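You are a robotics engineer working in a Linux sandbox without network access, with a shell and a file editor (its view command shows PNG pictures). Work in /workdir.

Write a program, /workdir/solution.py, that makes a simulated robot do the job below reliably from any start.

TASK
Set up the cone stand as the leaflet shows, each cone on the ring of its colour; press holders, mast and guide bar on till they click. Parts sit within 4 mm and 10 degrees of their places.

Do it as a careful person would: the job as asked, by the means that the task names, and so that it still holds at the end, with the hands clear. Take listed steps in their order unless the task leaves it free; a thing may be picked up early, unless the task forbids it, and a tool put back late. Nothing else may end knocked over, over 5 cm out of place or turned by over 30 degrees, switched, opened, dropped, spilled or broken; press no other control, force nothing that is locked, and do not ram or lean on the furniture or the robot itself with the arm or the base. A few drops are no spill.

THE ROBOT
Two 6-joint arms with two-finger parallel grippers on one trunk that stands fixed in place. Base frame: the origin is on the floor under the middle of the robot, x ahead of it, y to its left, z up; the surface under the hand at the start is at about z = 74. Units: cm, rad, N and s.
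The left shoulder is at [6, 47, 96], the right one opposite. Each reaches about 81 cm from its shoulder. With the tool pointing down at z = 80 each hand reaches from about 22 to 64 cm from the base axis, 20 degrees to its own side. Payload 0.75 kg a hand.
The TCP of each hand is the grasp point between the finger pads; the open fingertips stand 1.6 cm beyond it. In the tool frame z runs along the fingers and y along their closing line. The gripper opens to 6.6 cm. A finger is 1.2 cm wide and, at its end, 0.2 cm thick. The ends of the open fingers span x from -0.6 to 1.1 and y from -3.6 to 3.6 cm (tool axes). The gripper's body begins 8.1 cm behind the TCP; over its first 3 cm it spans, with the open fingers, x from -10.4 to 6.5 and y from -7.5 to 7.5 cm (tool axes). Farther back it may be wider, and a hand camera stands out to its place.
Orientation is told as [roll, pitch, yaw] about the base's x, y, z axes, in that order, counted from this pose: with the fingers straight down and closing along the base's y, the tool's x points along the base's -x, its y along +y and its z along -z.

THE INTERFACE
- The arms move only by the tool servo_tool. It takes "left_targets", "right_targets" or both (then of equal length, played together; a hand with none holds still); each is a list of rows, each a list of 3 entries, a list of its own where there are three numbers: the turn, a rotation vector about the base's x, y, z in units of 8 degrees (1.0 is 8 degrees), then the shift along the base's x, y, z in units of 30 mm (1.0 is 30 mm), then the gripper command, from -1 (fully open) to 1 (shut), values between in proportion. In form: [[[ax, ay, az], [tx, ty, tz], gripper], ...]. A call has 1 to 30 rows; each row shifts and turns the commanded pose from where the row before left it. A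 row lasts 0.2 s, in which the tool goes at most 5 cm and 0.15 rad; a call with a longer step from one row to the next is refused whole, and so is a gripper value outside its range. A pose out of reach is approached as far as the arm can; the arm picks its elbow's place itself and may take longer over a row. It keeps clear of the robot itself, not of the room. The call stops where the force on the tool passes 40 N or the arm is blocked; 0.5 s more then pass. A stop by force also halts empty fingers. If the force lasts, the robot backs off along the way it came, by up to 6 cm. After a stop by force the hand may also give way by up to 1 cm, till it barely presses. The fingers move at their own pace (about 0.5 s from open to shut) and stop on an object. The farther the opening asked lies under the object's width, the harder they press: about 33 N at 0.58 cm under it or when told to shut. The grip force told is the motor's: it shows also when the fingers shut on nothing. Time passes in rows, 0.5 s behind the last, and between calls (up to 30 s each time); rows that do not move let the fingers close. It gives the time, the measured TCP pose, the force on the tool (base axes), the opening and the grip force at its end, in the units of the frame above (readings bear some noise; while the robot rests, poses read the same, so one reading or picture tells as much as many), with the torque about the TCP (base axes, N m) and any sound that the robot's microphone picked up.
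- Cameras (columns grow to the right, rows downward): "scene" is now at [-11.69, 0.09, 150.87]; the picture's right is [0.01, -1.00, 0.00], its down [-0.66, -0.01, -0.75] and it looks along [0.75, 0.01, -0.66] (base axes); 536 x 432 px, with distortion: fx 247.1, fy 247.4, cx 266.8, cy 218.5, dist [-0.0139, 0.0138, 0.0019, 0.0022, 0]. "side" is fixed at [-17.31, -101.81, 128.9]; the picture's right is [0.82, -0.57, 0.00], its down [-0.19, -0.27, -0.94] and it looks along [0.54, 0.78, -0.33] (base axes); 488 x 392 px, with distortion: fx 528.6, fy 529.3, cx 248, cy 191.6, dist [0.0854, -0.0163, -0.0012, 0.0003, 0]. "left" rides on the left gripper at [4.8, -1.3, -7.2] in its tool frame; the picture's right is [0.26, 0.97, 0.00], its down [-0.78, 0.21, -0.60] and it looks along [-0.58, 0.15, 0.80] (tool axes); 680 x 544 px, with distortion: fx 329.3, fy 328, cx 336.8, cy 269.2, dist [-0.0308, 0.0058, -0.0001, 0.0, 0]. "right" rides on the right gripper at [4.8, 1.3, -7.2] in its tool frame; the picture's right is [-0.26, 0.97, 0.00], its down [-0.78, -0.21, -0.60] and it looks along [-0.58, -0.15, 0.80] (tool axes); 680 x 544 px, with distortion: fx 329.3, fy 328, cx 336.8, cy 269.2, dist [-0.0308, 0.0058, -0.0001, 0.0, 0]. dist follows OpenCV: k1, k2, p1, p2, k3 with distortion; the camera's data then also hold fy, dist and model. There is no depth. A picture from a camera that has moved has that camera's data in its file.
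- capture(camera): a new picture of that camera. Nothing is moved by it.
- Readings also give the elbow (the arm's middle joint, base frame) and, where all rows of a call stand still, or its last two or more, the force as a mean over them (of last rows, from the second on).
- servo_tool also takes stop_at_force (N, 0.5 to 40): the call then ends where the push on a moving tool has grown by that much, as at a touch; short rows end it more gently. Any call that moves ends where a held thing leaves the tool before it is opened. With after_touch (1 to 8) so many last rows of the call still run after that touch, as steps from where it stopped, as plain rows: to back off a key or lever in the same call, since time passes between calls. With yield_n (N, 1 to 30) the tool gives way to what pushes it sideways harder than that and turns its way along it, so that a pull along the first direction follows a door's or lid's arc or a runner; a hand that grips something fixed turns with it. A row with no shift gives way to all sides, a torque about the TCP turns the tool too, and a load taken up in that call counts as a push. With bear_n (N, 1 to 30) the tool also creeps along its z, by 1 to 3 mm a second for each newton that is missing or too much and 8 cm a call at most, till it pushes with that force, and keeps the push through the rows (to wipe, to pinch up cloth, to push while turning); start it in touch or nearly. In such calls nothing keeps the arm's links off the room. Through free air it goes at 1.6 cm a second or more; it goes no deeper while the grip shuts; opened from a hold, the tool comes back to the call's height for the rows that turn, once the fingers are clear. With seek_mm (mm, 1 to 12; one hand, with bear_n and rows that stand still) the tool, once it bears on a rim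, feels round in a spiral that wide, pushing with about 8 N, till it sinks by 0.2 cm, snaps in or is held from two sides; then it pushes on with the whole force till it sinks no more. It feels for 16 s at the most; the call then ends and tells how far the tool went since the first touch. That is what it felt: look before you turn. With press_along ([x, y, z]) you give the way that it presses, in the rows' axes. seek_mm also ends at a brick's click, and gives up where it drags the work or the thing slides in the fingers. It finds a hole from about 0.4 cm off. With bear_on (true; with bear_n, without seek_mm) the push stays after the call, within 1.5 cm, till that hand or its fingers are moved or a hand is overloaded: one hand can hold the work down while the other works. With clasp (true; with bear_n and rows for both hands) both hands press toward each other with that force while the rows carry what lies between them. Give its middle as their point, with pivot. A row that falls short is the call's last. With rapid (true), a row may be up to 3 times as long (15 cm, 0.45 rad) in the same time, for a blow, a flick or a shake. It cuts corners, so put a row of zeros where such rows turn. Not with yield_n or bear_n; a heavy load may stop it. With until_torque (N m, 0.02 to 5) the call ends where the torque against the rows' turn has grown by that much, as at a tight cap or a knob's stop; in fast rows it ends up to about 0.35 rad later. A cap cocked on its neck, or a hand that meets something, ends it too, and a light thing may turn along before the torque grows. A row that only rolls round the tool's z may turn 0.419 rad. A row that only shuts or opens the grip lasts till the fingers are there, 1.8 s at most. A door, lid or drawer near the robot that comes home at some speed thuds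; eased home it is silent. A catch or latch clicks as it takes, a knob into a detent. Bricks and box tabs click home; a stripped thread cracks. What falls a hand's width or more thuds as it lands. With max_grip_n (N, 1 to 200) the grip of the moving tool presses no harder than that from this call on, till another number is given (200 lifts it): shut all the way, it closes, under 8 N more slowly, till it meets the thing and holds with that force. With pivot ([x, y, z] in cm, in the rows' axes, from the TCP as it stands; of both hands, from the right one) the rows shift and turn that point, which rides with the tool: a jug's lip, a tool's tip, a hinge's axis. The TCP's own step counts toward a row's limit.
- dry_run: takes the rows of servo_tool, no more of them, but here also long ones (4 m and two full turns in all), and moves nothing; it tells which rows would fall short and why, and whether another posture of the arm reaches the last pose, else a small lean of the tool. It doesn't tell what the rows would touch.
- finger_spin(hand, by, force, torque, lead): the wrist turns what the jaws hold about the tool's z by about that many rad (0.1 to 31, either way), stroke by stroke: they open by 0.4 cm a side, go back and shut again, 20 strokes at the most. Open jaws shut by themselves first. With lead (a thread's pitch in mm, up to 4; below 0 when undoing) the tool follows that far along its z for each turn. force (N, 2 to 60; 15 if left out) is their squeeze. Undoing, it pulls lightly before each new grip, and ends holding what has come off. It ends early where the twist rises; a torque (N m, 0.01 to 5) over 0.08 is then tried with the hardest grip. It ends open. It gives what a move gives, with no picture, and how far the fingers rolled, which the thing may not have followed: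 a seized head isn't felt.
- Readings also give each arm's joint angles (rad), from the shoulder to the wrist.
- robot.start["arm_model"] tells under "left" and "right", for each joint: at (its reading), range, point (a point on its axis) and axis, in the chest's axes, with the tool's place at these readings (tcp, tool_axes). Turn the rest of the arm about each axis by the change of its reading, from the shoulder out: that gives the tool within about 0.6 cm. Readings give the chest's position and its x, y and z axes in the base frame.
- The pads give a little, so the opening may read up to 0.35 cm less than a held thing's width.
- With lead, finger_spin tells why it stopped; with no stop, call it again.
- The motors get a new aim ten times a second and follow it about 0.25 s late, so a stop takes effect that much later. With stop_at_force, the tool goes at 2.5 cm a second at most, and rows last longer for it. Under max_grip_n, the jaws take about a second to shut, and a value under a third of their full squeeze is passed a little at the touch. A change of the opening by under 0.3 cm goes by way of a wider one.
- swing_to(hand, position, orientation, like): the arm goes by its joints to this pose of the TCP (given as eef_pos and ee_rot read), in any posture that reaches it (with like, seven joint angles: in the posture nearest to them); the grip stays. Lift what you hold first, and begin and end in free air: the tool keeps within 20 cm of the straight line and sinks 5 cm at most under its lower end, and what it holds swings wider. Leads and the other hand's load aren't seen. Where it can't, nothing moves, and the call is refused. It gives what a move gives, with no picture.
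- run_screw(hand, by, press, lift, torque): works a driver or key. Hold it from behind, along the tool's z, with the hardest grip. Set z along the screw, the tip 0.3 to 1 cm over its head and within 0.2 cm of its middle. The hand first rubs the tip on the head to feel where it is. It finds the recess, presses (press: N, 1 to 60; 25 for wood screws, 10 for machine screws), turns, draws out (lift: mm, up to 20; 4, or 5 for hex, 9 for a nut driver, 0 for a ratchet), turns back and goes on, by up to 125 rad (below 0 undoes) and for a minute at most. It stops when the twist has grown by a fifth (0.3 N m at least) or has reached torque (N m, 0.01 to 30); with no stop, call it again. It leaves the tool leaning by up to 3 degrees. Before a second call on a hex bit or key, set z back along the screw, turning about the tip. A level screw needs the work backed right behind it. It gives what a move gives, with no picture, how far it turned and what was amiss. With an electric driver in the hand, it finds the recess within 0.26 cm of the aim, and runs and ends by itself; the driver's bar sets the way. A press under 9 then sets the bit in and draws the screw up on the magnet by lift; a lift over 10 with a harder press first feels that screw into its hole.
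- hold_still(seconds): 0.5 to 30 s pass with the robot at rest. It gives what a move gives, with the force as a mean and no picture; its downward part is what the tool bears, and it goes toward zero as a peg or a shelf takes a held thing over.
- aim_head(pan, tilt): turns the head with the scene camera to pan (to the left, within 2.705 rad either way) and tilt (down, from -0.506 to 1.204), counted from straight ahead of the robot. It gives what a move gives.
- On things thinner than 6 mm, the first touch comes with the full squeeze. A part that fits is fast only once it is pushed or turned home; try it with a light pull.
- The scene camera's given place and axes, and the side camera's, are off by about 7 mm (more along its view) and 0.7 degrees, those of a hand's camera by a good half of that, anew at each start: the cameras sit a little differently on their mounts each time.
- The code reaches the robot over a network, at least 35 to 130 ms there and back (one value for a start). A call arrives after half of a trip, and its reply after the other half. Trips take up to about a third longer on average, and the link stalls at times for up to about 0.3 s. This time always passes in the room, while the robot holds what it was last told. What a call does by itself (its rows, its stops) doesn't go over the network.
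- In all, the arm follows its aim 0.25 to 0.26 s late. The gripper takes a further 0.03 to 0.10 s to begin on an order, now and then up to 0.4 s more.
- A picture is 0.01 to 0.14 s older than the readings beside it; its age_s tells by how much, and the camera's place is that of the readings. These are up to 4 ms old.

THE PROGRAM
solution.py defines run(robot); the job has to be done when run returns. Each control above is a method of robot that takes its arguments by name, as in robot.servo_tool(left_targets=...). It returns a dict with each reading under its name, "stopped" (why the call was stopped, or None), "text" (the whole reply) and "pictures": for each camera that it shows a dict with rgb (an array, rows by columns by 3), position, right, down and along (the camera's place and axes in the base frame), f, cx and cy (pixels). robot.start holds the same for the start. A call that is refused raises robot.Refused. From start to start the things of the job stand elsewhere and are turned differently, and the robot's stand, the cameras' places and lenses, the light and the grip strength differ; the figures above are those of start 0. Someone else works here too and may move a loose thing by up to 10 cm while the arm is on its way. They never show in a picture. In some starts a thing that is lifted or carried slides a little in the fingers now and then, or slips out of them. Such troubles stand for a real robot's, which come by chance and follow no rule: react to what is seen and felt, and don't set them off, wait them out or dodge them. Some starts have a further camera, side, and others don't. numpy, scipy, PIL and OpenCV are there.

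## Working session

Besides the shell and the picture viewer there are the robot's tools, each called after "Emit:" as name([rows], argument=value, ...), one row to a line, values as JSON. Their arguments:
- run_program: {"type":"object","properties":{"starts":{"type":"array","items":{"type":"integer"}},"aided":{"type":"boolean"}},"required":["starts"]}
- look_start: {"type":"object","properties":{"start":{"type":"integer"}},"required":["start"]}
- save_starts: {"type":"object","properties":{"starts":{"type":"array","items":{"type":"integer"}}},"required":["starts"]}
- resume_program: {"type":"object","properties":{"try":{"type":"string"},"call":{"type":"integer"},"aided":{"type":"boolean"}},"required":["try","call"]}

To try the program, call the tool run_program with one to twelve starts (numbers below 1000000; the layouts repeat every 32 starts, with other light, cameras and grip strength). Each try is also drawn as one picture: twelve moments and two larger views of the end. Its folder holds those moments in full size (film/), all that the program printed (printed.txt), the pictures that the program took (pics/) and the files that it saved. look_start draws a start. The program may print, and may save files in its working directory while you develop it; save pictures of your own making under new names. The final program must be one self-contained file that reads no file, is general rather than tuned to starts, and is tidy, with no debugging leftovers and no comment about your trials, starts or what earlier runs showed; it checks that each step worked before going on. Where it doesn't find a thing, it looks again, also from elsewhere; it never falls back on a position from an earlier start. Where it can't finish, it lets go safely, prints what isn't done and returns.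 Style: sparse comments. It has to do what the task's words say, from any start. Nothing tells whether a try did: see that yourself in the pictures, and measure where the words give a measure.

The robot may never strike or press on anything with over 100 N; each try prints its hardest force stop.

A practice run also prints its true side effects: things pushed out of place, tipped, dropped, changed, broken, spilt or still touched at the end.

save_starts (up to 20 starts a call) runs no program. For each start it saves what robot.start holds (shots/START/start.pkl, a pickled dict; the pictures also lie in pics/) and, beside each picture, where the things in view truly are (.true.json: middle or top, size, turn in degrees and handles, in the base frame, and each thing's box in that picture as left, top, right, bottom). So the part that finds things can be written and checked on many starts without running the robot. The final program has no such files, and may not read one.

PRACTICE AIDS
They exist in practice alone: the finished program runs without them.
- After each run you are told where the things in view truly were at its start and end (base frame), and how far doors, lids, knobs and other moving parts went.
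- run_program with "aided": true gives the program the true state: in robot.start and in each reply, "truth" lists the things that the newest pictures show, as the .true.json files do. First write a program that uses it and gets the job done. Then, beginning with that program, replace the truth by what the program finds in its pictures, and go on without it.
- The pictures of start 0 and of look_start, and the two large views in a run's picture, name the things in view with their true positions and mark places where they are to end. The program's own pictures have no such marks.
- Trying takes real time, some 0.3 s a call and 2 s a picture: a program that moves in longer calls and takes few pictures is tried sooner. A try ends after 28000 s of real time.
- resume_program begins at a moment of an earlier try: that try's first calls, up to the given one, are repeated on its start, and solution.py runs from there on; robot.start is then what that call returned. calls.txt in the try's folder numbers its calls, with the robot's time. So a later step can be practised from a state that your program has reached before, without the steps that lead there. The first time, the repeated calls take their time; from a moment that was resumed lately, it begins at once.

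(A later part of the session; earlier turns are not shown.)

```bash
cd /workdir && wc -l src/*.py && cat mk.sh fall.sh
```

```text
    87 src/a_math.py
   307 src/b_vision.py
   137 src/c_models.py
   125 src/c_parts.py
   283 src/d_arm.py
   118 src/e_space.py
   165 src/f_plan.py
   177 src/g_find.py
   300 src/h_job.py
   437 src/i_job.py
  2136 total
#!/bin/bash
# mk.sh -> traced build; mk.sh final -> plain build
if [ "$1" = final ]; then cat src/*.py > solution.py; else cat src/*.py xlib.py $1 > solution.py; fi
python3 -c "import ast;ast.parse(open('solution.py').read())"
#!/bin/bash
export OMP_NUM_THREADS=1 OPENBLAS_NUM_THREADS=1
timeout 560 python3 fake.py $(seq -s, 0 2 31) $1 > v/f0.txt 2>&1 & timeout 560 python3 fake.py $(seq -s, 1 2 31) $1 > v/f1.txt 2>&1; wait; cat v/f0.txt v/f1.txt | grep '^[0-9]' | sort -n | sed 's/hol://g' | cut -c1-230 | head -34
```

```bash
cd /workdir && cat src/h_job.py
```

```text
# ---------------------------------------------------------------- seeing and moving

class Rig:
    """Both arms with their cameras, and what they know of the room."""

    def __init__(self, robot):
        self.robot, self.errors = robot, Errors()
        self.left, self.right = self.arms = [Arm(robot, name, self.errors) for name in ("left", "right")]
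        self.left.other, self.right.other, self.right.heard = self.right, self.left, self.left.heard
        self.holders = [Part("a holder", HOLDER_KIND, HOLDER, "dark") for _ in COLOURS]
        self.cones = [Part(f"the {colour} cone", CONE_KIND, cone_model(colour), colour) for colour in COLOURS]
        self.mast, self.bar = Part("the mast", MAST_KIND, MAST, "steel"), Part("the guide bar", BAR_KIND, BAR, "dark")
        self.parts = self.holders + self.cones + [self.mast, self.bar]
        self.room = Room(self.errors, self.parts)
        self.head_error, self.head_gain = pose(), 1.0
        self.base_touched = self.base_lost = False

    def lose(self, part):
        for arm in self.arms:
            if arm.load is part:
                arm.load = None
        part.forget()
        self.room.unsure = True

    def hiders(self, arm, parts):
        return [(p.pieces, p.T) for p in parts if p.known] + [(a.cover(), a.tool()) for a in self.arms if a is not arm]

    def around(self, part, arm=None):
        """The models that may hide some of a part from that arm's camera."""
        return self.hiders(arm, [p for p in self.parts if p is not part]) + [(BASE + BASE_BODY, self.errors.frame())]

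    def stand(self):
        """The base and what is fitted to it, as one model."""
        return BASE + [piece.moved(p.local, 0.15) for p in self.holders + self.cones if p.fitted
                       for piece in p.pieces if piece.look != "grey"]

    def unseen(self, view, arm, look):
        """Masks what is no table, or shows something known that might be taken for a part of that look."""
        mask = view.blank()
        alike = [p for p in BASE if p.look in (look, "any", "darker")] + BASE_BODY * (look in ("steel", "odd"))
        things = [(alike, self.errors.frame()), (LEAFLET, self.room.leaflet), (PLATFORM, self.head_error)]
        for pieces, T in things + [(p.pieces, p.T) for p in self.parts if p.known]:
            view.paint(mask, pieces, T)
        for a in self.arms:
            for centre, radius in list(zip(*self.room.standing(a)))[-7 if a is arm else 0:]:
                if view.depth(centre) > radius:
                    at, size = view.project(centre).clip(-9e3, 9e3), (radius + 1) * view.K[0, 0] / view.depth(centre)
                    cv2.circle(mask, at.astype(int).tolist(), int(size), 1, -1)
        pixels = np.stack(np.meshgrid(np.arange(0, view.width, 4), np.arange(0, view.height, 4)), -1)
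        x, y, _ = apply(inv(self.room.board), view.at_height(pixels, TABLE_Z)).T
        beside = ((x < -19.3) | (x > 60) | (np.abs(y) > 67)).astype(np.uint8).reshape(pixels.shape[:2])
        beside = cv2.resize(beside, None, fx=4, fy=4)[:view.height, :view.width]
        return grown(mask, 0.3 * view.K[0, 0] / (view.eye[2] - BOARD_Z) + 1.5) | view.blocked | beside

    def shift_room(self, D):
        """Keeps the room in step with a better idea of where the untouched base stands."""
        self.room.board, self.room.leaflet, self.head_error = D @ self.room.board, D @ self.room.leaflet, D @ self.head_error
        for part in self.parts:
            if part.loose:
                part.put(D @ part.T)

    def sight_base(self, arm, view):
        """Learns from the base in a hand's picture. None if too little of it should show."""
        B, model = self.errors.frame(), self.stand()
        others = self.hiders(arm, [p for p in self.parts if not (p.fitted and p.kind.round)])
        X = outline(view, model, B, others)[0]
        if len(X) < 60:
            return None
        cov = moved_cov(self.errors.base_cov(arm), B[:3, :3] @ X.mean(0))
        reach = np.clip(3 * np.sqrt(np.trace(cov[:3, :3])) * view.K[0, 0] / view.depth(apply(B, X.mean(0))), 6, 75)
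        for reach in (reach, 50) if reach < 30 else (reach,):
            start = best_shift(view, model, B, others, reach) if reach > 8 else B
            steps = (20, 14, 9, 5, 3, 2, 2) if reach > 20 else (7, 4, 2, 2)
            fit = fit_model(view, model, start, spread(2, 4), others, steps, B)
            if fit.support > 0.55 and fit.count > 45:
                doubt = 2 * np.linalg.inv(fit.info) + moved_cov(np.linalg.inv(spread(0.025, 0.12)), -B[:3, :3] @ X.mean(0))
                learnt = self.errors.learn(arm, fit.T, doubt)
                if not learnt and fit.support > 0.7 and fit.count > 100:
                    self.base_touched = True
                    self.errors.doubt_base(1.5, 5)
                    self.errors.moved_far(arm)
                    learnt = self.errors.learn(arm, fit.T, doubt)
                if not self.base_touched:
                    self.shift_room(self.errors.frame() @ inv(B))
                view.T = arm.tool() @ arm.mount
                return learnt
        self.base_lost = self.base_lost or (len(X) > 250 and fit.support < 0.35)
        return False

    def measure(self, part, view, arm, doubts, needed=0.45):
        """Fits a part, allowing for ever more doubt (cm, degrees). None if too little of it should show."""
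        T, others = part.T, self.around(part, arm)
        pieces = UPRIGHT_MAST if part is self.mast and T[2, 2] > 0.9 else part.pieces
        X = outline(view, pieces, T, others)[0]
        if len(X) < 25:
            return None
        lever, best = X.mean(0), Fit(T, None)

        def refit(start, shift, twist):
            axes, cov = np.kron(np.eye(2), start[:3, :3]), part.cov + moved_cov(np.linalg.inv(spread(shift, twist)), -lever)
            reach = 2 * np.sqrt(np.trace(moved_cov(cov, lever)[:3, :3])) * view.K[0, 0] / view.depth(apply(T, lever))
            fit = search_model(view, pieces, start, np.linalg.inv(axes @ cov @ axes.T), others, np.clip(reach, 4, 60))
            return fit if fit.count >= 18 and filled(view, pieces, fit.T, others) > 0.4 else Fit(start, None)

        for shift, twist in doubts:
            fit = refit(T, shift, twist)
            best = fit if fit.support > best.support + 0.08 else best
            if best.support > 0.7:
                break
        if best.support < needed and part.bearer in self.arms:
            pinch = part.bearer.tool() @ pose(PINCH)
            swung = [refit(pinch @ pose(R=about(1, a * DEG)) @ inv(pinch) @ T, 0.6, 7) for a in (18, -18, 36, -36)]
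            best = max([best] + [fit for fit in swung if fit.support > 0.65], key=lambda fit: fit.support)
        if best.support < needed:
            if part.loose and len(X) > 40 and filled(view, pieces, T, others) < 0.2:
                self.lose(part)
            return False
        if part is self.bar and hub_shown(view, best.T, others) < 0.8:
            fit = refit(best.T @ UPSIDE_DOWN, 0.3, 8)
            if hub_shown(view, fit.T, others) > hub_shown(view, best.T, others) + 0.2 and fit.support > best.support - 0.05:
                best = fit
        axes = np.kron(np.eye(2), best.T[:3, :3])
        part.put(best.T, part.bearer)
        part.cov, part.viewer = axes.T @ np.linalg.inv(best.info) @ axes, arm
        return True

    def look(self, arm, *wanted):
        """Takes a hand's picture and learns from it; its found tells which parts were about where expected."""
        view = arm.capture()
        view.base, view.found = self.sight_base(arm, view), {}
        for part in self.parts:
            if part.known and part.bearer is arm:
                view.found[part] = self.measure(part, view, arm, [(0.05, 0.7), (0.3, 4), (0.8, 12)])
            elif part.known and part.bearer is arm.other and part.viewer is arm:
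                view.found[part] = self.measure(part, view, arm, [(0.08, 0.3), (0.3, 2), (0.9, 10)])
            elif part.known and (part in wanted or part.bearer is arm.other):
                view.found[part] = self.measure(part, view, arm, [(0.3, 2), (0.9, 10)])
            elif part.loose and view.depth(part.middle) < 35:
                view.found[part] = self.measure(part, view, arm, [(0.25 if view.base else 0.5, 1.5)])
        return view

    def check(self, arm, went):
        if arm.load and arm.gap < 0.25:
            part = arm.load
            self.lose(part)
            raise Trouble(f"{part.name} slipped out of the hand")
        if not went:
            raise Trouble(f"the {arm.name} arm was stopped: {arm.stopped or 'out of reach'}")

    def travel(self, arm, goal, tries=2):
        if arm.ease(goal) < -0.3:
            raise Trouble(f"the {arm.name} arm can't reach")
        for margin in (2.0, 1.3, 0.7):
            chain = self.room.route(arm, goal, margin)
            if chain is not None:
                break
        else:
            raise Trouble(f"no free way for the {arm.name} arm")
        path = []
        for a, b in zip(chain, chain[1:]):
            count = int(np.abs((b - a) * [1.5, 1.5, 1.2, 0.8, 0.8, 0.6]).max() / (0.07 if arm.load else 0.1)) + 3
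            ramp = np.cumsum(np.minimum(np.minimum(np.arange(count), np.arange(count)[::-1]) + 1, 3))
            path += list(a + (b - a) * (ramp / ramp[-1])[:, None])
        went = arm.follow(path)
        if np.abs(chain[-1] - chain[0]).max() > 0.12:
            self.errors.moved_far(arm)
            if arm.load:
                arm.load.viewer = None
        if not (went or arm.stopped) and tries:
            return self.travel(arm, goal, tries - 1)
        self.check(arm, went)

    def slide(self, arm, *goals, pace=1.2, free=True):
        """Goes along straight lines through the poses."""
        path = np.concatenate([arm.line(b, pace, a) for a, b in zip((None,) + goals, goals)])
        if arm.ease(path).min() < min(arm.ease(arm.q), -0.25) - 0.05 or np.abs(np.diff(path, axis=0)).max(initial=0) > 0.5:
            raise Trouble(f"the {arm.name} arm can't reach")
        self.check(arm, arm.follow(path, free))
        if free and np.linalg.norm(between(arm.tool(), goals[-1])[:3]) > 1.8:
            raise Trouble(f"the {arm.name} hand was held up")

    def park(self, arm):
        if np.abs(arm.q - PARKED).max() > 0.1:
            arm.opening = 0 if arm.load else OPEN
            self.travel(arm, PARKED)

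    def viewpoint(self, arm, points, distance, along, insist=1.0, later=None):
        arm.opening = 0 if arm.load else OPEN
        q = plan_view(self.room, arm, points, distance, np.array(along, float), insist, later)
        if q is None:
            raise Trouble(f"no place for the {arm.name} camera")
        return q

    def view(self, arm, points, distance, along, *wanted):
        self.travel(arm, self.viewpoint(arm, points, distance, along))
        return self.look(arm, *wanted)

    def calibrate(self, arm):
        """Finds how the hand's camera truly sits, trying again before another background if need be."""
        pic = self.robot.start.get("pictures", {}).get(arm.name)
        for waist in (0.3, 0, 0.6, None):
            view = View(pic or self.robot.capture(camera=arm.name)["pictures"][arm.name])
            arm.mount, support = find_mount(view, arm.told, arm.gap)
            if support > 0.6 or waist is None:
                break
            pic = None
            self.travel(arm, PARKED + [waist, 0, 0, 0, 0, 0])

    def overview(self, tilt=0.88):
        """The head camera's picture, with the arms out of the way."""
        for arm in self.arms[::-1]:
            self.park(arm)
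        self.robot.aim_head(pan=0, tilt=tilt)
        view = View(self.robot.capture(camera="scene")["pictures"]["scene"], self.head_gain)
        view.T = self.head_error @ view.read
        return view

    def find_base(self):
        """Finds the base anywhere, and at first the board and the leaflet too; then both hands look at it."""
        for tilt in (0.88, 0.7, 1.05):
            view = self.overview(tilt)
            B = guess_base(view)
            if B is not None:
                break
        else:
            raise Trouble("the base wasn't found")
        B = fit_model(view, BASE, B, spread((1, 1, 0.05), (0.1, 0.1, 3)), (), (3, 2, 2)).T
        self.errors.place_base(B, 1.5, 1.5)
        if self.room.board is None:
            board = find_board(view, B)
            self.head_gain = colour_gain(view, board)
            self.room.leaflet, self.room.board = find_leaflet(view.regained(self.head_gain), board), board
        else:
            self.base_touched = True
        self.base_lost, seen = False, 0
        for arm in self.arms:
            self.park(arm.other)
            for middle, distance, along in ((-9, 30, (0.3, 0.2 * arm.side, -1)), (-7, 19, (0.5, arm.side, -0.75))):
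                points = np.concatenate([ring(3, 0, arm.side * middle + y, 5) for y in both(0.15 * distance)])
                view = self.view(arm, apply(self.errors.frame(), points), distance, along)
                seen += bool(view.base)
                if distance > 25:
                    arm.gain = colour_gain(view, self.room.board)
                    self.identify(view.regained(arm.gain), arm)
        if seen < 2:
            self.base_lost = True
            raise Trouble("the hands didn't see the base")

    def identify(self, view, arm):
        """Finds, in a hand's picture, the missing parts that it shows whole."""
        glimpsed = view.blank()
        for group in [[cone] for cone in self.cones] + [self.holders, [self.bar], [self.mast]]:
            missing = [part for part in group if not part.known]
            if not missing:
                continue
            part = missing[0]
            unseen = self.unseen(view, arm, part.look) | grown(glimpsed, 4)
            for fit in find_part(view, self.room, part, self.around(part, arm), unseen, len(missing)):
                P = apply(fit.T, part.kind.shell[:, :3])
                shown = view.open_at(view.project(P), 6)
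                whole = shown.mean() > 0.95 if part.kind.round else shown.mean() > 0.75 and shown[[0, 19]].all()
                if missing and whole and fit.support > 0.55 and fit.count > 22 and view.depth(P).mean() < 55:
                    missing[0].put(fit.T)
                    missing.pop(0).blur(0.35, 4)
                view.paint(glimpsed, part.pieces, fit.T)
        self.room.unsure = self.room.unsure and not all(part.known for part in self.parts)

    def search(self, needed):
        """Looks for missing parts where the head camera shows something, and for needed ones all over the table."""
        scene = self.overview()
        for attempt, (distance, lean) in enumerate(((28, 0.15), (22, -0.3), (33, 0.4))):
            self.room.unsure = True
            looked = np.zeros((1, 3))
            for _ in range(14):
                if all(part.known for part in (needed if attempt else self.parts)):
                    break
                clues = find_clues(scene, self.unseen(scene, None, "odd"))
                if attempt == 2:
                    clues += [apply(self.room.board, ring(9, 1, y, 8) + x * EX) for y in (40, 14, -14, -40) for x in (-8, 14)]
                clues = [c for c in clues if np.linalg.norm(looked - c.mean(0), axis=1).min() > 3]
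                if not clues:
                    break
                middle = self.errors.x[1]
                last = self.left if np.abs(self.left.q - PARKED).max() > 0.1 else self.right
                clue = next((c for c in clues if (c[:, 1].mean() - middle) * last.side < 8), clues[0])
                arm = last if (clue[:, 1].mean() - middle) * last.side < 8 else last.other
                looked = np.r_[looked, [clue.mean(0)]]
                self.park(arm.other)
                points = np.r_[clue, 1.3 * clue - 0.3 * clue.mean(0), ring(4, n=8) + clue.mean(0)]
                arm.opening = OPEN
                q = plan_view(self.room, arm, points, distance, np.array([lean, 0.2 * arm.side, -1]))
                if q is not None:
                    self.travel(arm, q)
                    self.identify(self.look(arm), arm)
        self.room.unsure = False
        for part in needed:
            if not part.known:
                raise Trouble(f"{part.name} wasn't found")
```

```bash
cd /workdir && cat src/i_job.py
```

```text
# ---------------------------------------------------------------- the job

PATIENCE = 7
HOVER = 0.9


class Job(Rig):
    def __init__(self, robot):
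        super().__init__(robot)
        for cone, y in zip(self.cones, PIN_Y.values()):
            cone.seat = pose([0, y, 0.28])
        self.mast.seat, self.bar.seat = pose([0, 0, 0.2]), pose([0, 0, 0.2 + MAST_LENGTH - TIP_LENGTH])
        self.stages = [self.holders, self.cones, [self.mast], [self.bar]]
        self.current, self.offered, self.offers = None, set(), 0

    def seat(self, part):
        return self.errors.frame() @ part.seat

    def offset(self, part):
        return part.T[:3, 3] - self.seat(part)[:3, 3]

    def askew(self, part):
        return part.kind.differ(part.T[:3, :3], self.seat(part)[:3, :3])

    def raised(self, part, height, aside=(0, 0)):
        """The tool's pose that has the part so far above its seat."""
        return shifted(self.seat(part), np.r_[aside, height]) @ inv(part.local)

    def clicked(self):
        return any(word in sound for sound in self.left.heard for word in ("snap", "click"))

    def wishes(self, arm, part):
        return rate_seats(self.room, arm, part, self.seat(part)).max(1)

    def choose_holder(self):
        """Pairs the loose holders with the free pins, and gives the one that is easiest to fit."""
        holders = [h for h in self.holders if not h.fitted]
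        seats = [pose(y * EY) for y in PIN_Y.values() if not any(h.fitted and h.seat[1, 3] == y for h in self.holders)]
        scores = np.full((len(holders), len(seats)), -10.0)
        for arm in self.arms:
            here = np.array([rate_picks(self.room, arm, h).max(1) for h in holders])
            there = np.array([rate_seats(self.room, arm, holders[0], self.errors.frame() @ s).max(1) for s in seats])
            scores = np.maximum(scores, (here[:, None] + there).max(2))
        scores -= [[np.linalg.norm(h.middle - apply(self.errors.frame(), s[:3, 3])) / 100 for s in seats] for h in holders]
        i, j = max(zip(*linear_sum_assignment(scores, maximize=True)), key=lambda pair: scores[pair])
        holders[i].seat = seats[j]
        return holders[i]

    def choose_cone(self):
        """The cone that the others, once fitted, would hamper most."""
        cones = [c for c in self.cones if not c.fitted]

        def hampered(cone):
            others = [(c.kind.solids, self.seat(c)) for c in cones if c is not cone]
            here, scores = np.array([rate_picks(self.room, arm, cone).max(1) for arm in self.arms]), []
            for more in ([], others):
                there = np.array([rate_seats(self.room, arm, cone, self.seat(cone), more).max(1) for arm in self.arms])
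                scores.append(max((here + there).max(), here.max() + there.max() - 2.5, -1))
            return 1.05 * scores[0] - scores[1] - 0.02 * abs(cone.seat[1, 3])

        return max(cones, key=hampered)

    def choose_grip(self, part):
        """The arm and grip that get a part to its seat: at once, by way of the other hand, or with a stop between."""
        kind, options = part.kind, []
        there = {arm: self.wishes(arm, part) for arm in self.arms}
        here = {arm: rate_picks(self.room, arm, part) for arm in self.arms}
        for arm in self.arms:
            here[arm] += 0.2 * min(part.mishaps, 4) * self.room.random.normal(size=here[arm].shape)
            for scores in (here[arm] + there[arm][:, None], here[arm] - 10):
                options += [(scores[g, k], arm, g, k) for g, k in best_first(scores, 1)]
        for arm in self.arms if kind is not HOLDER_KIND else ():
            for g, in best_first(np.where(kind.firm, here[arm].max(1), -np.inf), 48):
                k = here[arm][g].argmax()
                if here[arm][g, k] + there[arm.other].max() - 2 > max(option[0] for option in options) + 0.2:
                    plan = plan_handover(self.room, arm, part, kind.turns[k] @ kind.grips[g], there[arm.other])
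                    if plan:
                        options.append((here[arm][g, k] + there[arm.other][plan[2]] - 2, arm, g, k))
        if not options:
            return None
        score, arm, g, k = max(options, key=lambda option: option[0])
        return score, arm, kind.turns[k] @ kind.grips[g]

    def take(self, arm, part, grip):
        """Grips a part, lying or held out, after a look from close by. False if it has to be planned anew."""
        kind, planned = part.kind, part.T @ grip
        giver = part.bearer if part.bearer in self.arms else None
        arm.opening = kind.wide
        self.travel(arm, arm.solve(backed(planned, BACK)))
        view = self.look(arm, part)
        if view.found.get(part) is False and part.mishaps < 3:
            if giver:
                raise Trouble(f"{part.name} wasn't seen in the other hand")
            part.mishaps += 1
            self.lose(part)
        if self.room.unsure:
            self.identify(view, arm)
        if not part.known:
            return False
        goal = part.T @ grip
        miss = np.linalg.norm(between(planned, goal).reshape(2, 3), axis=1)
        way = arm.solve(np.array([backed(goal, d) for d in (0, 2, 4.5)]))
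        if self.room.clearance(arm, way, arm.gap, self.room.obstacles([part])).min() < -0.4 \
                or (miss > ([2.5, 20 * DEG] if giver else [1.2, 10 * DEG])).any():
            return False
        self.slide(arm, backed(goal, 4.5), backed(goal, 1.2))
        self.slide(arm, goal, pace=0.6, free=kind.is_firm(grip))
        if arm.settle(goal, 0.3, 2) > 1.0:
            raise Trouble(f"the hand didn't get to {part.name}")
        arm.grip(0)
        if arm.gap < 0.25:
            arm.grip(kind.wide)
            if not giver:
                self.lose(part)
            raise Trouble(f"the hand missed {part.name}")
        part.put(part.T, arm)
        part.local[1, 3] -= apply(part.local, apply(grip, PINCH))[1]
        part.blur(0.25, 3)
        arm.load, self.offers = part, 0
        if giver:
            giver.load = None
            giver.grip(kind.wide)
            self.slide(giver, backed(giver.tool(), 5))
        else:
            self.slide(arm, shifted(arm.tool(), (kind.entry + 2 if part in self.offered else 4.5) * EZ))
        self.offered.discard(part)
        self.check(arm, True)
        return True

    def pick(self, part):
        """Takes a part, or else a neighbour that is in the way of the fingers."""
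        choice = self.choose_grip(part)
        if choice:
            _, arm, grip = choice
            self.park(arm.other)
            return self.take(arm, part, grip)
        near = [p for p in self.parts if p.loose and p is not part and distances([(p.kind.solids, p.T)], part.middle, 20) < 9]
        for other in sorted(near, key=lambda p: np.linalg.norm(p.middle - part.middle)):
            for arm in self.arms:
                for g, k in best_first(rate_picks(self.room, arm, other), 1):
                    self.park(arm.other)
                    return self.take(arm, other, other.kind.turns[k] @ other.kind.grips[g])
        self.lose(part)
        raise Trouble(f"no grip on {part.name}")

    def release(self, arm, part, T, bearer=None):
        arm.send([arm.q] * 2)
        arm.grip(max(part.kind.narrow, min(arm.gap + 1.5, OPEN)))
        arm.load = None
        part.put(T, bearer)
        self.slide(arm, backed(arm.tool(), 4.5), pace=0.8)

    def set_down(self, arm, part):
        """Puts a part down in a free place, if possible one from which it can go straight to its seat."""
        there = {a: self.wishes(a, part) for a in self.arms} if part is self.current else {arm: np.zeros(1)}
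        held, taker = part.local, max(there, key=lambda a: there[a].max() + (a is arm))
        for lean in (0, 0.25, 0.5, 0.9):
            rests = plan_rests(self.room, arm, part, taker, lean)
            if rests:
                break
        else:
            raise Trouble(f"no place to put {part.name} down")

        def worth(T):
            part.put(T)
            return max((rate_picks(self.room, a, part) + there[a][:, None]).max() for a in there)

        T = max(rests, key=worth)
        part.mishaps += 1
        part.bearer, part.local = arm, held
        self.park(arm.other)
        self.travel(arm, arm.solve(shifted(T @ inv(held), 4 * EZ)))
        self.look(arm)
        self.slide(arm, shifted(T @ inv(part.local), 0.8 * EZ))
        self.slide(arm, shifted(T @ inv(part.local), -0.25 * EZ), pace=0.4, free=False)
        part.blur(0.3, 3)
        self.release(arm, part, T)

    def hand_over(self, giver, part):
        """Passes a part to the other hand so that it can be fitted from there. False if there is no such way."""
        kind, taker = part.kind, giver.other
        if kind is HOLDER_KIND or not kind.is_firm(inv(part.local)):
            return False
        self.park(taker)
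        plan = plan_handover(self.room, giver, part, inv(part.local), self.wishes(taker, part))
        if plan is None and np.isfinite(self.wishes(giver, part)).any():
            plan = plan_handover(self.room, giver, part, inv(part.local), np.where(kind.firm, kind.likings, -np.inf))
        if plan is None:
            return False
        _, q, g, k = plan
        self.travel(giver, q)
        self.look(giver)
        if not self.take(taker, part, kind.turns[k] @ kind.grips[g]):
            raise Trouble(f"{part.name} wasn't where the other hand expected it")
        return True

    def watch(self, arm, part, aslant):
        """Brings the free hand's camera before the place where the part meets its seat."""
        B, mouth = self.errors.frame(), self.seat(part)[:3, 3] + part.kind.entry * EZ
        points = mouth + np.concatenate([ring(0.7, z, n=4) for z in (-0.5, 1, 2.5)])
        if part is self.bar:
            along = (1, 1.2 * arm.side, -0.75) if aslant else (1, 0, -0.4)
        else:
            along = (1, 0.5 * arm.side, -1.3) if aslant else (1, 0, -0.4)
            rings = sorted(PIN_Y.values(), key=lambda y: abs(y - part.seat[1, 3]))[:2]
            points = np.r_[points, apply(B, np.concatenate([ring(3.4, 0, y, 6) for y in rings]))]
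        lowered = arm.other.solve(self.raised(part, 0))
        self.travel(arm, self.viewpoint(arm, points, 17, along, 3, lowered))

    def aligned(self, arm, part):
        """Looks at the held part and its seat. False unless both were seen."""
        view = self.look(arm)
        if part is not self.bar:
            return bool(view.base and view.found.get(part))
        seen = self.measure(self.mast, view, arm, [(0.12, 0.1), (0.5, 0.1)], 0.68)
        part.seat[:2, 3] = apply(self.mast.local, MAST_LENGTH * EZ)[:2]
        return bool(seen and view.found.get(part))

    def lower(self, arm, part, aside):
        """Lowers the part into the mouth of its seat by the shoulder alone, so that no other joint's play spoils the aim."""
        for left in range(6, -1, -1):
            miss, J = self.offset(part) - np.r_[aside, part.kind.entry], arm.jacobian(part.T[:3, 3])[:3, :3]
            rise = J[:, 1] / J[2, 1]
            if not left or np.linalg.norm(miss - miss[2] * rise) < (0.14 if part.kind.round else 0.09):
                break
            step = np.linalg.solve(J, HOVER * rise - miss)
            self.check(arm, arm.follow([arm.q + np.r_[step * (np.abs(step) > JITTER[:3] / 2), 0, 0, 0]]))
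        goal = arm.q - (miss[2] + 0.8) / J[2, 1] * np.eye(6)[1]
        self.check(arm, arm.follow(stretch(arm.q, goal, 0.3 * DEG)[1:], free=False))
        for force in (4, 8):
            if not self.clicked() and self.offset(part)[2] > part.kind.entry - 0.55:
                self.check(arm, arm.push(arm.q, force, part.T[:3, 3]))

    def enter(self, arm, part):
        """Brings the part over its seat and into the mouth of it. Gives the arm whose camera watches."""
        kind, eye = part.kind, arm
        if part is self.bar:
            self.settle_in(self.mast)
        self.travel(arm, arm.solve(self.raised(part, kind.entry + 2)))
        for attempt, aside in enumerate(((0, 0), (0, 0), (0, 0), (0.25, 0), (-0.25, 0), (0, 0.2), (0, -0.2))):
            seen = self.aligned(arm, part) and kind.round and part.mishaps + attempt < 2
            for aslant in (True, False):
                if not (seen and kind.round):
                    eye = arm.other
                    self.watch(eye, part, aslant)
                    seen = self.aligned(eye, part) or seen
            if self.base_lost:
                raise Trouble("the base isn't where it was")
            if not seen and part.mishaps < 2:
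                raise Trouble(f"{part.name} wasn't seen over its seat")
            if self.askew(part) > 20 * DEG:
                raise Trouble(f"{part.name} has turned in the hand")
            self.offered.add(part)
            self.base_touched = True
            self.slide(arm, self.raised(part, kind.entry + HOVER + 0.1, aside), pace=0.6)
            if not kind.round:
                self.aligned(eye, part)
            self.lower(arm, part, aside)
            self.errors.doubt_base(0.15, 0.4)
            if self.clicked():
                return eye
            self.aligned(eye, part)
            miss = self.offset(part)
            if miss[2] < kind.entry - 0.4 and np.hypot(*miss[:2]) < 0.7 and self.askew(part) < 12 * DEG:
                return eye
            self.slide(arm, shifted(arm.tool(), (kind.entry + 1.6 - miss[2]) * EZ), pace=0.6, free=False)
        raise Trouble(f"{part.name} didn't find its seat")

    def press(self, arm, part, eye):
        """Pushes straight down, harder each time, till the part clicks or, if it has no catch, is home."""
        kind = part.kind
        aside = lambda: self.offset(part)[:2] * (not kind.round)
        self.slide(arm, self.raised(part, min(0.3 * kind.clicks, self.offset(part)[2]), aside()), pace=0.45, free=False)
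        for force in (4, 8, 13, 19, 26) if kind.clicks else (3, 7):
            if self.clicked() or (not kind.clicks and self.offset(part)[2] < 0.15):
                return
            if force > 10:
                arm.send([arm.q] * 2)
                self.aligned(eye, part)
            if self.offset(part)[2] < -0.7 or self.askew(part) > 12 * DEG:
                return
            self.check(arm, arm.push(arm.solve(self.raised(part, 0, aside())), force, part.T[:3, 3]))

    def insert(self, arm, part):
        kind = part.kind
        self.park(arm.other)
        arm.heard.clear()
        try:
            eye = self.enter(arm, part)
            if not self.clicked():
                self.press(arm, part, eye)
        except Trouble:
            if not (kind.clicks and self.clicked()):
                raise
        self.errors.doubt_base(*((0.5, 1.2) if kind.clicks else (0.2, 0.5)))
        if kind.clicks and not self.clicked():
            part.blur(0.5, 4)
            raise Trouble(f"{part.name} didn't click")
        part.fitted = kind.clicks
        self.release(arm, part, self.seat(part), self.errors)
        self.settle_in(part)
        if not (kind.clicks or self.inspect(part, arm)):
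            raise Trouble(f"{part.name} doesn't sit right")

    def settle_in(self, part):
        part.put(self.seat(part), self.errors)
        part.cov = None
        part.blur(0.1, 0.7)

    def inspect(self, part, arm=None):
        """Looks at a seat. A part found there is fitted if it is a cone that sits right, and else counts as loose."""
        part.fitted = False
        seat = self.seat(part)
        for attempt in range(0 if arm else 1, 3):
            self.settle_in(part)
            if attempt:
                arm = self.right if (seat[1, 3] < 0) == (attempt == 1) else self.left
                self.park(arm.other)
                view = self.view(arm, apply(seat, part.kind.shell[::2, :3]), 14 + part.kind.length / 2, (1, 0.3 * arm.side, -0.5), part)
            else:
                view = self.look(arm, part)
            miss = self.offset(part)
            if view.found[part] and not part.kind.clicks and np.hypot(*miss[:2]) < 0.55 and miss[2] < 0.4 \
                    and angle(part.T[:3, 2], EZ) < 7 * DEG:
                self.settle_in(part)
                part.fitted = True
                return True
            if view.found[part] and attempt:
                part.put(part.T)
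                return False
        self.offered.discard(part)
        self.lose(part)
        return False

    def deliver(self, arm, part):
        """Does the next thing with a held part."""
        self.look(arm)
        self.offers += 1
        if part is not self.current or self.offers > 3:
            return self.set_down(arm, part)
        turn = best_turn(self.room, arm, part, self.seat(part)) if part.kind.is_firm(inv(part.local)) else None
        if turn is not None:
            part.seat = part.seat @ turn
            self.insert(arm, part)
        elif not self.hand_over(arm, part):
            self.set_down(arm, part)

    def withdraw(self, arm):
        """Gets a hand out of a tight place after a step has failed."""
        if arm.load and arm.gap < 0.25:
            self.lose(arm.load)
        part, T = arm.load, arm.tool()
        grip, shell = (inv(part.local), part.kind.shell) if part else (None, None)
        if self.room.clearance(arm, arm.q[None], arm.gap, self.room.bodies([part]), grip, shell)[0] > 1:
            return
        if not part and arm.gap < 3:
            arm.grip(3)
        for way in [backed(T, 6)] * (part is None) + [shifted(T, 6 * EZ), shifted(T, 4 * EZ)]:
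            if arm.ease(arm.solve(way)) > -0.25:
                arm.follow(arm.line(way, 0.8), free=False)
                return

    def review(self):
        """Checks that the cones are still on; their place is all that holds them."""
        scene = self.overview()
        for cone in self.cones:
            if filled(scene, cone.pieces, cone.T, self.around(cone)) < 0.6:
                self.inspect(cone)
        for arm in self.arms:
            self.park(arm)
        return all(cone.fitted for cone in self.cones)

    def step(self):
        """Does the next thing that is due. True when all is done."""
        stage = next((stage for stage in self.stages if not all(p.fitted for p in stage)), None)
        holding = [arm for arm in self.arms if arm.load]
        gone = [part for part in self.offered if not part.known]
        if self.room.board is None or self.base_lost:
            self.find_base()
        elif holding:
            self.deliver(holding[0], holding[0].load)
        elif gone:
            self.inspect(gone[0])
        elif stage is None:
            return self.review()
        elif self.room.unsure or not all(part.known for part in stage):
            self.search(stage)
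        else:
            self.current = self.choose_holder() if stage is self.holders else self.choose_cone() if stage is self.cones else stage[0]
            self.pick(self.current)
        return False

    def work(self):
        for arm in self.arms:
            self.calibrate(arm)
        failures = 0
        for _ in range(110):
            count = sum(part.fitted for part in self.parts)
            try:
                if self.step():
                    return
                failures *= sum(part.fitted for part in self.parts) <= count
            except Exception as trouble:
                print("Trouble:", trouble)
                failures += 1
                if self.current:
                    self.current.mishaps += 1
                for arm in self.arms:
                    self.withdraw(arm)
                if failures > PATIENCE:
                    return

    def finish(self):
        """Puts down what is still held and takes the hands away."""
        self.current = None
        for arm in self.arms:
            for _ in range(3):
                try:
                    if arm.load:
                        self.set_down(arm, arm.load)
                    self.park(arm)
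                    break
                except Exception as trouble:
                    print("Trouble:", trouble)
                    self.withdraw(arm)


def run(robot):
    job = Job(robot)
    try:
        job.work()
    finally:
        job.finish()
    undone = [part.name for part in job.parts if not part.fitted]
    print("Not fitted: " + ", ".join(undone) if undone else "The cone stand is set up.")
```

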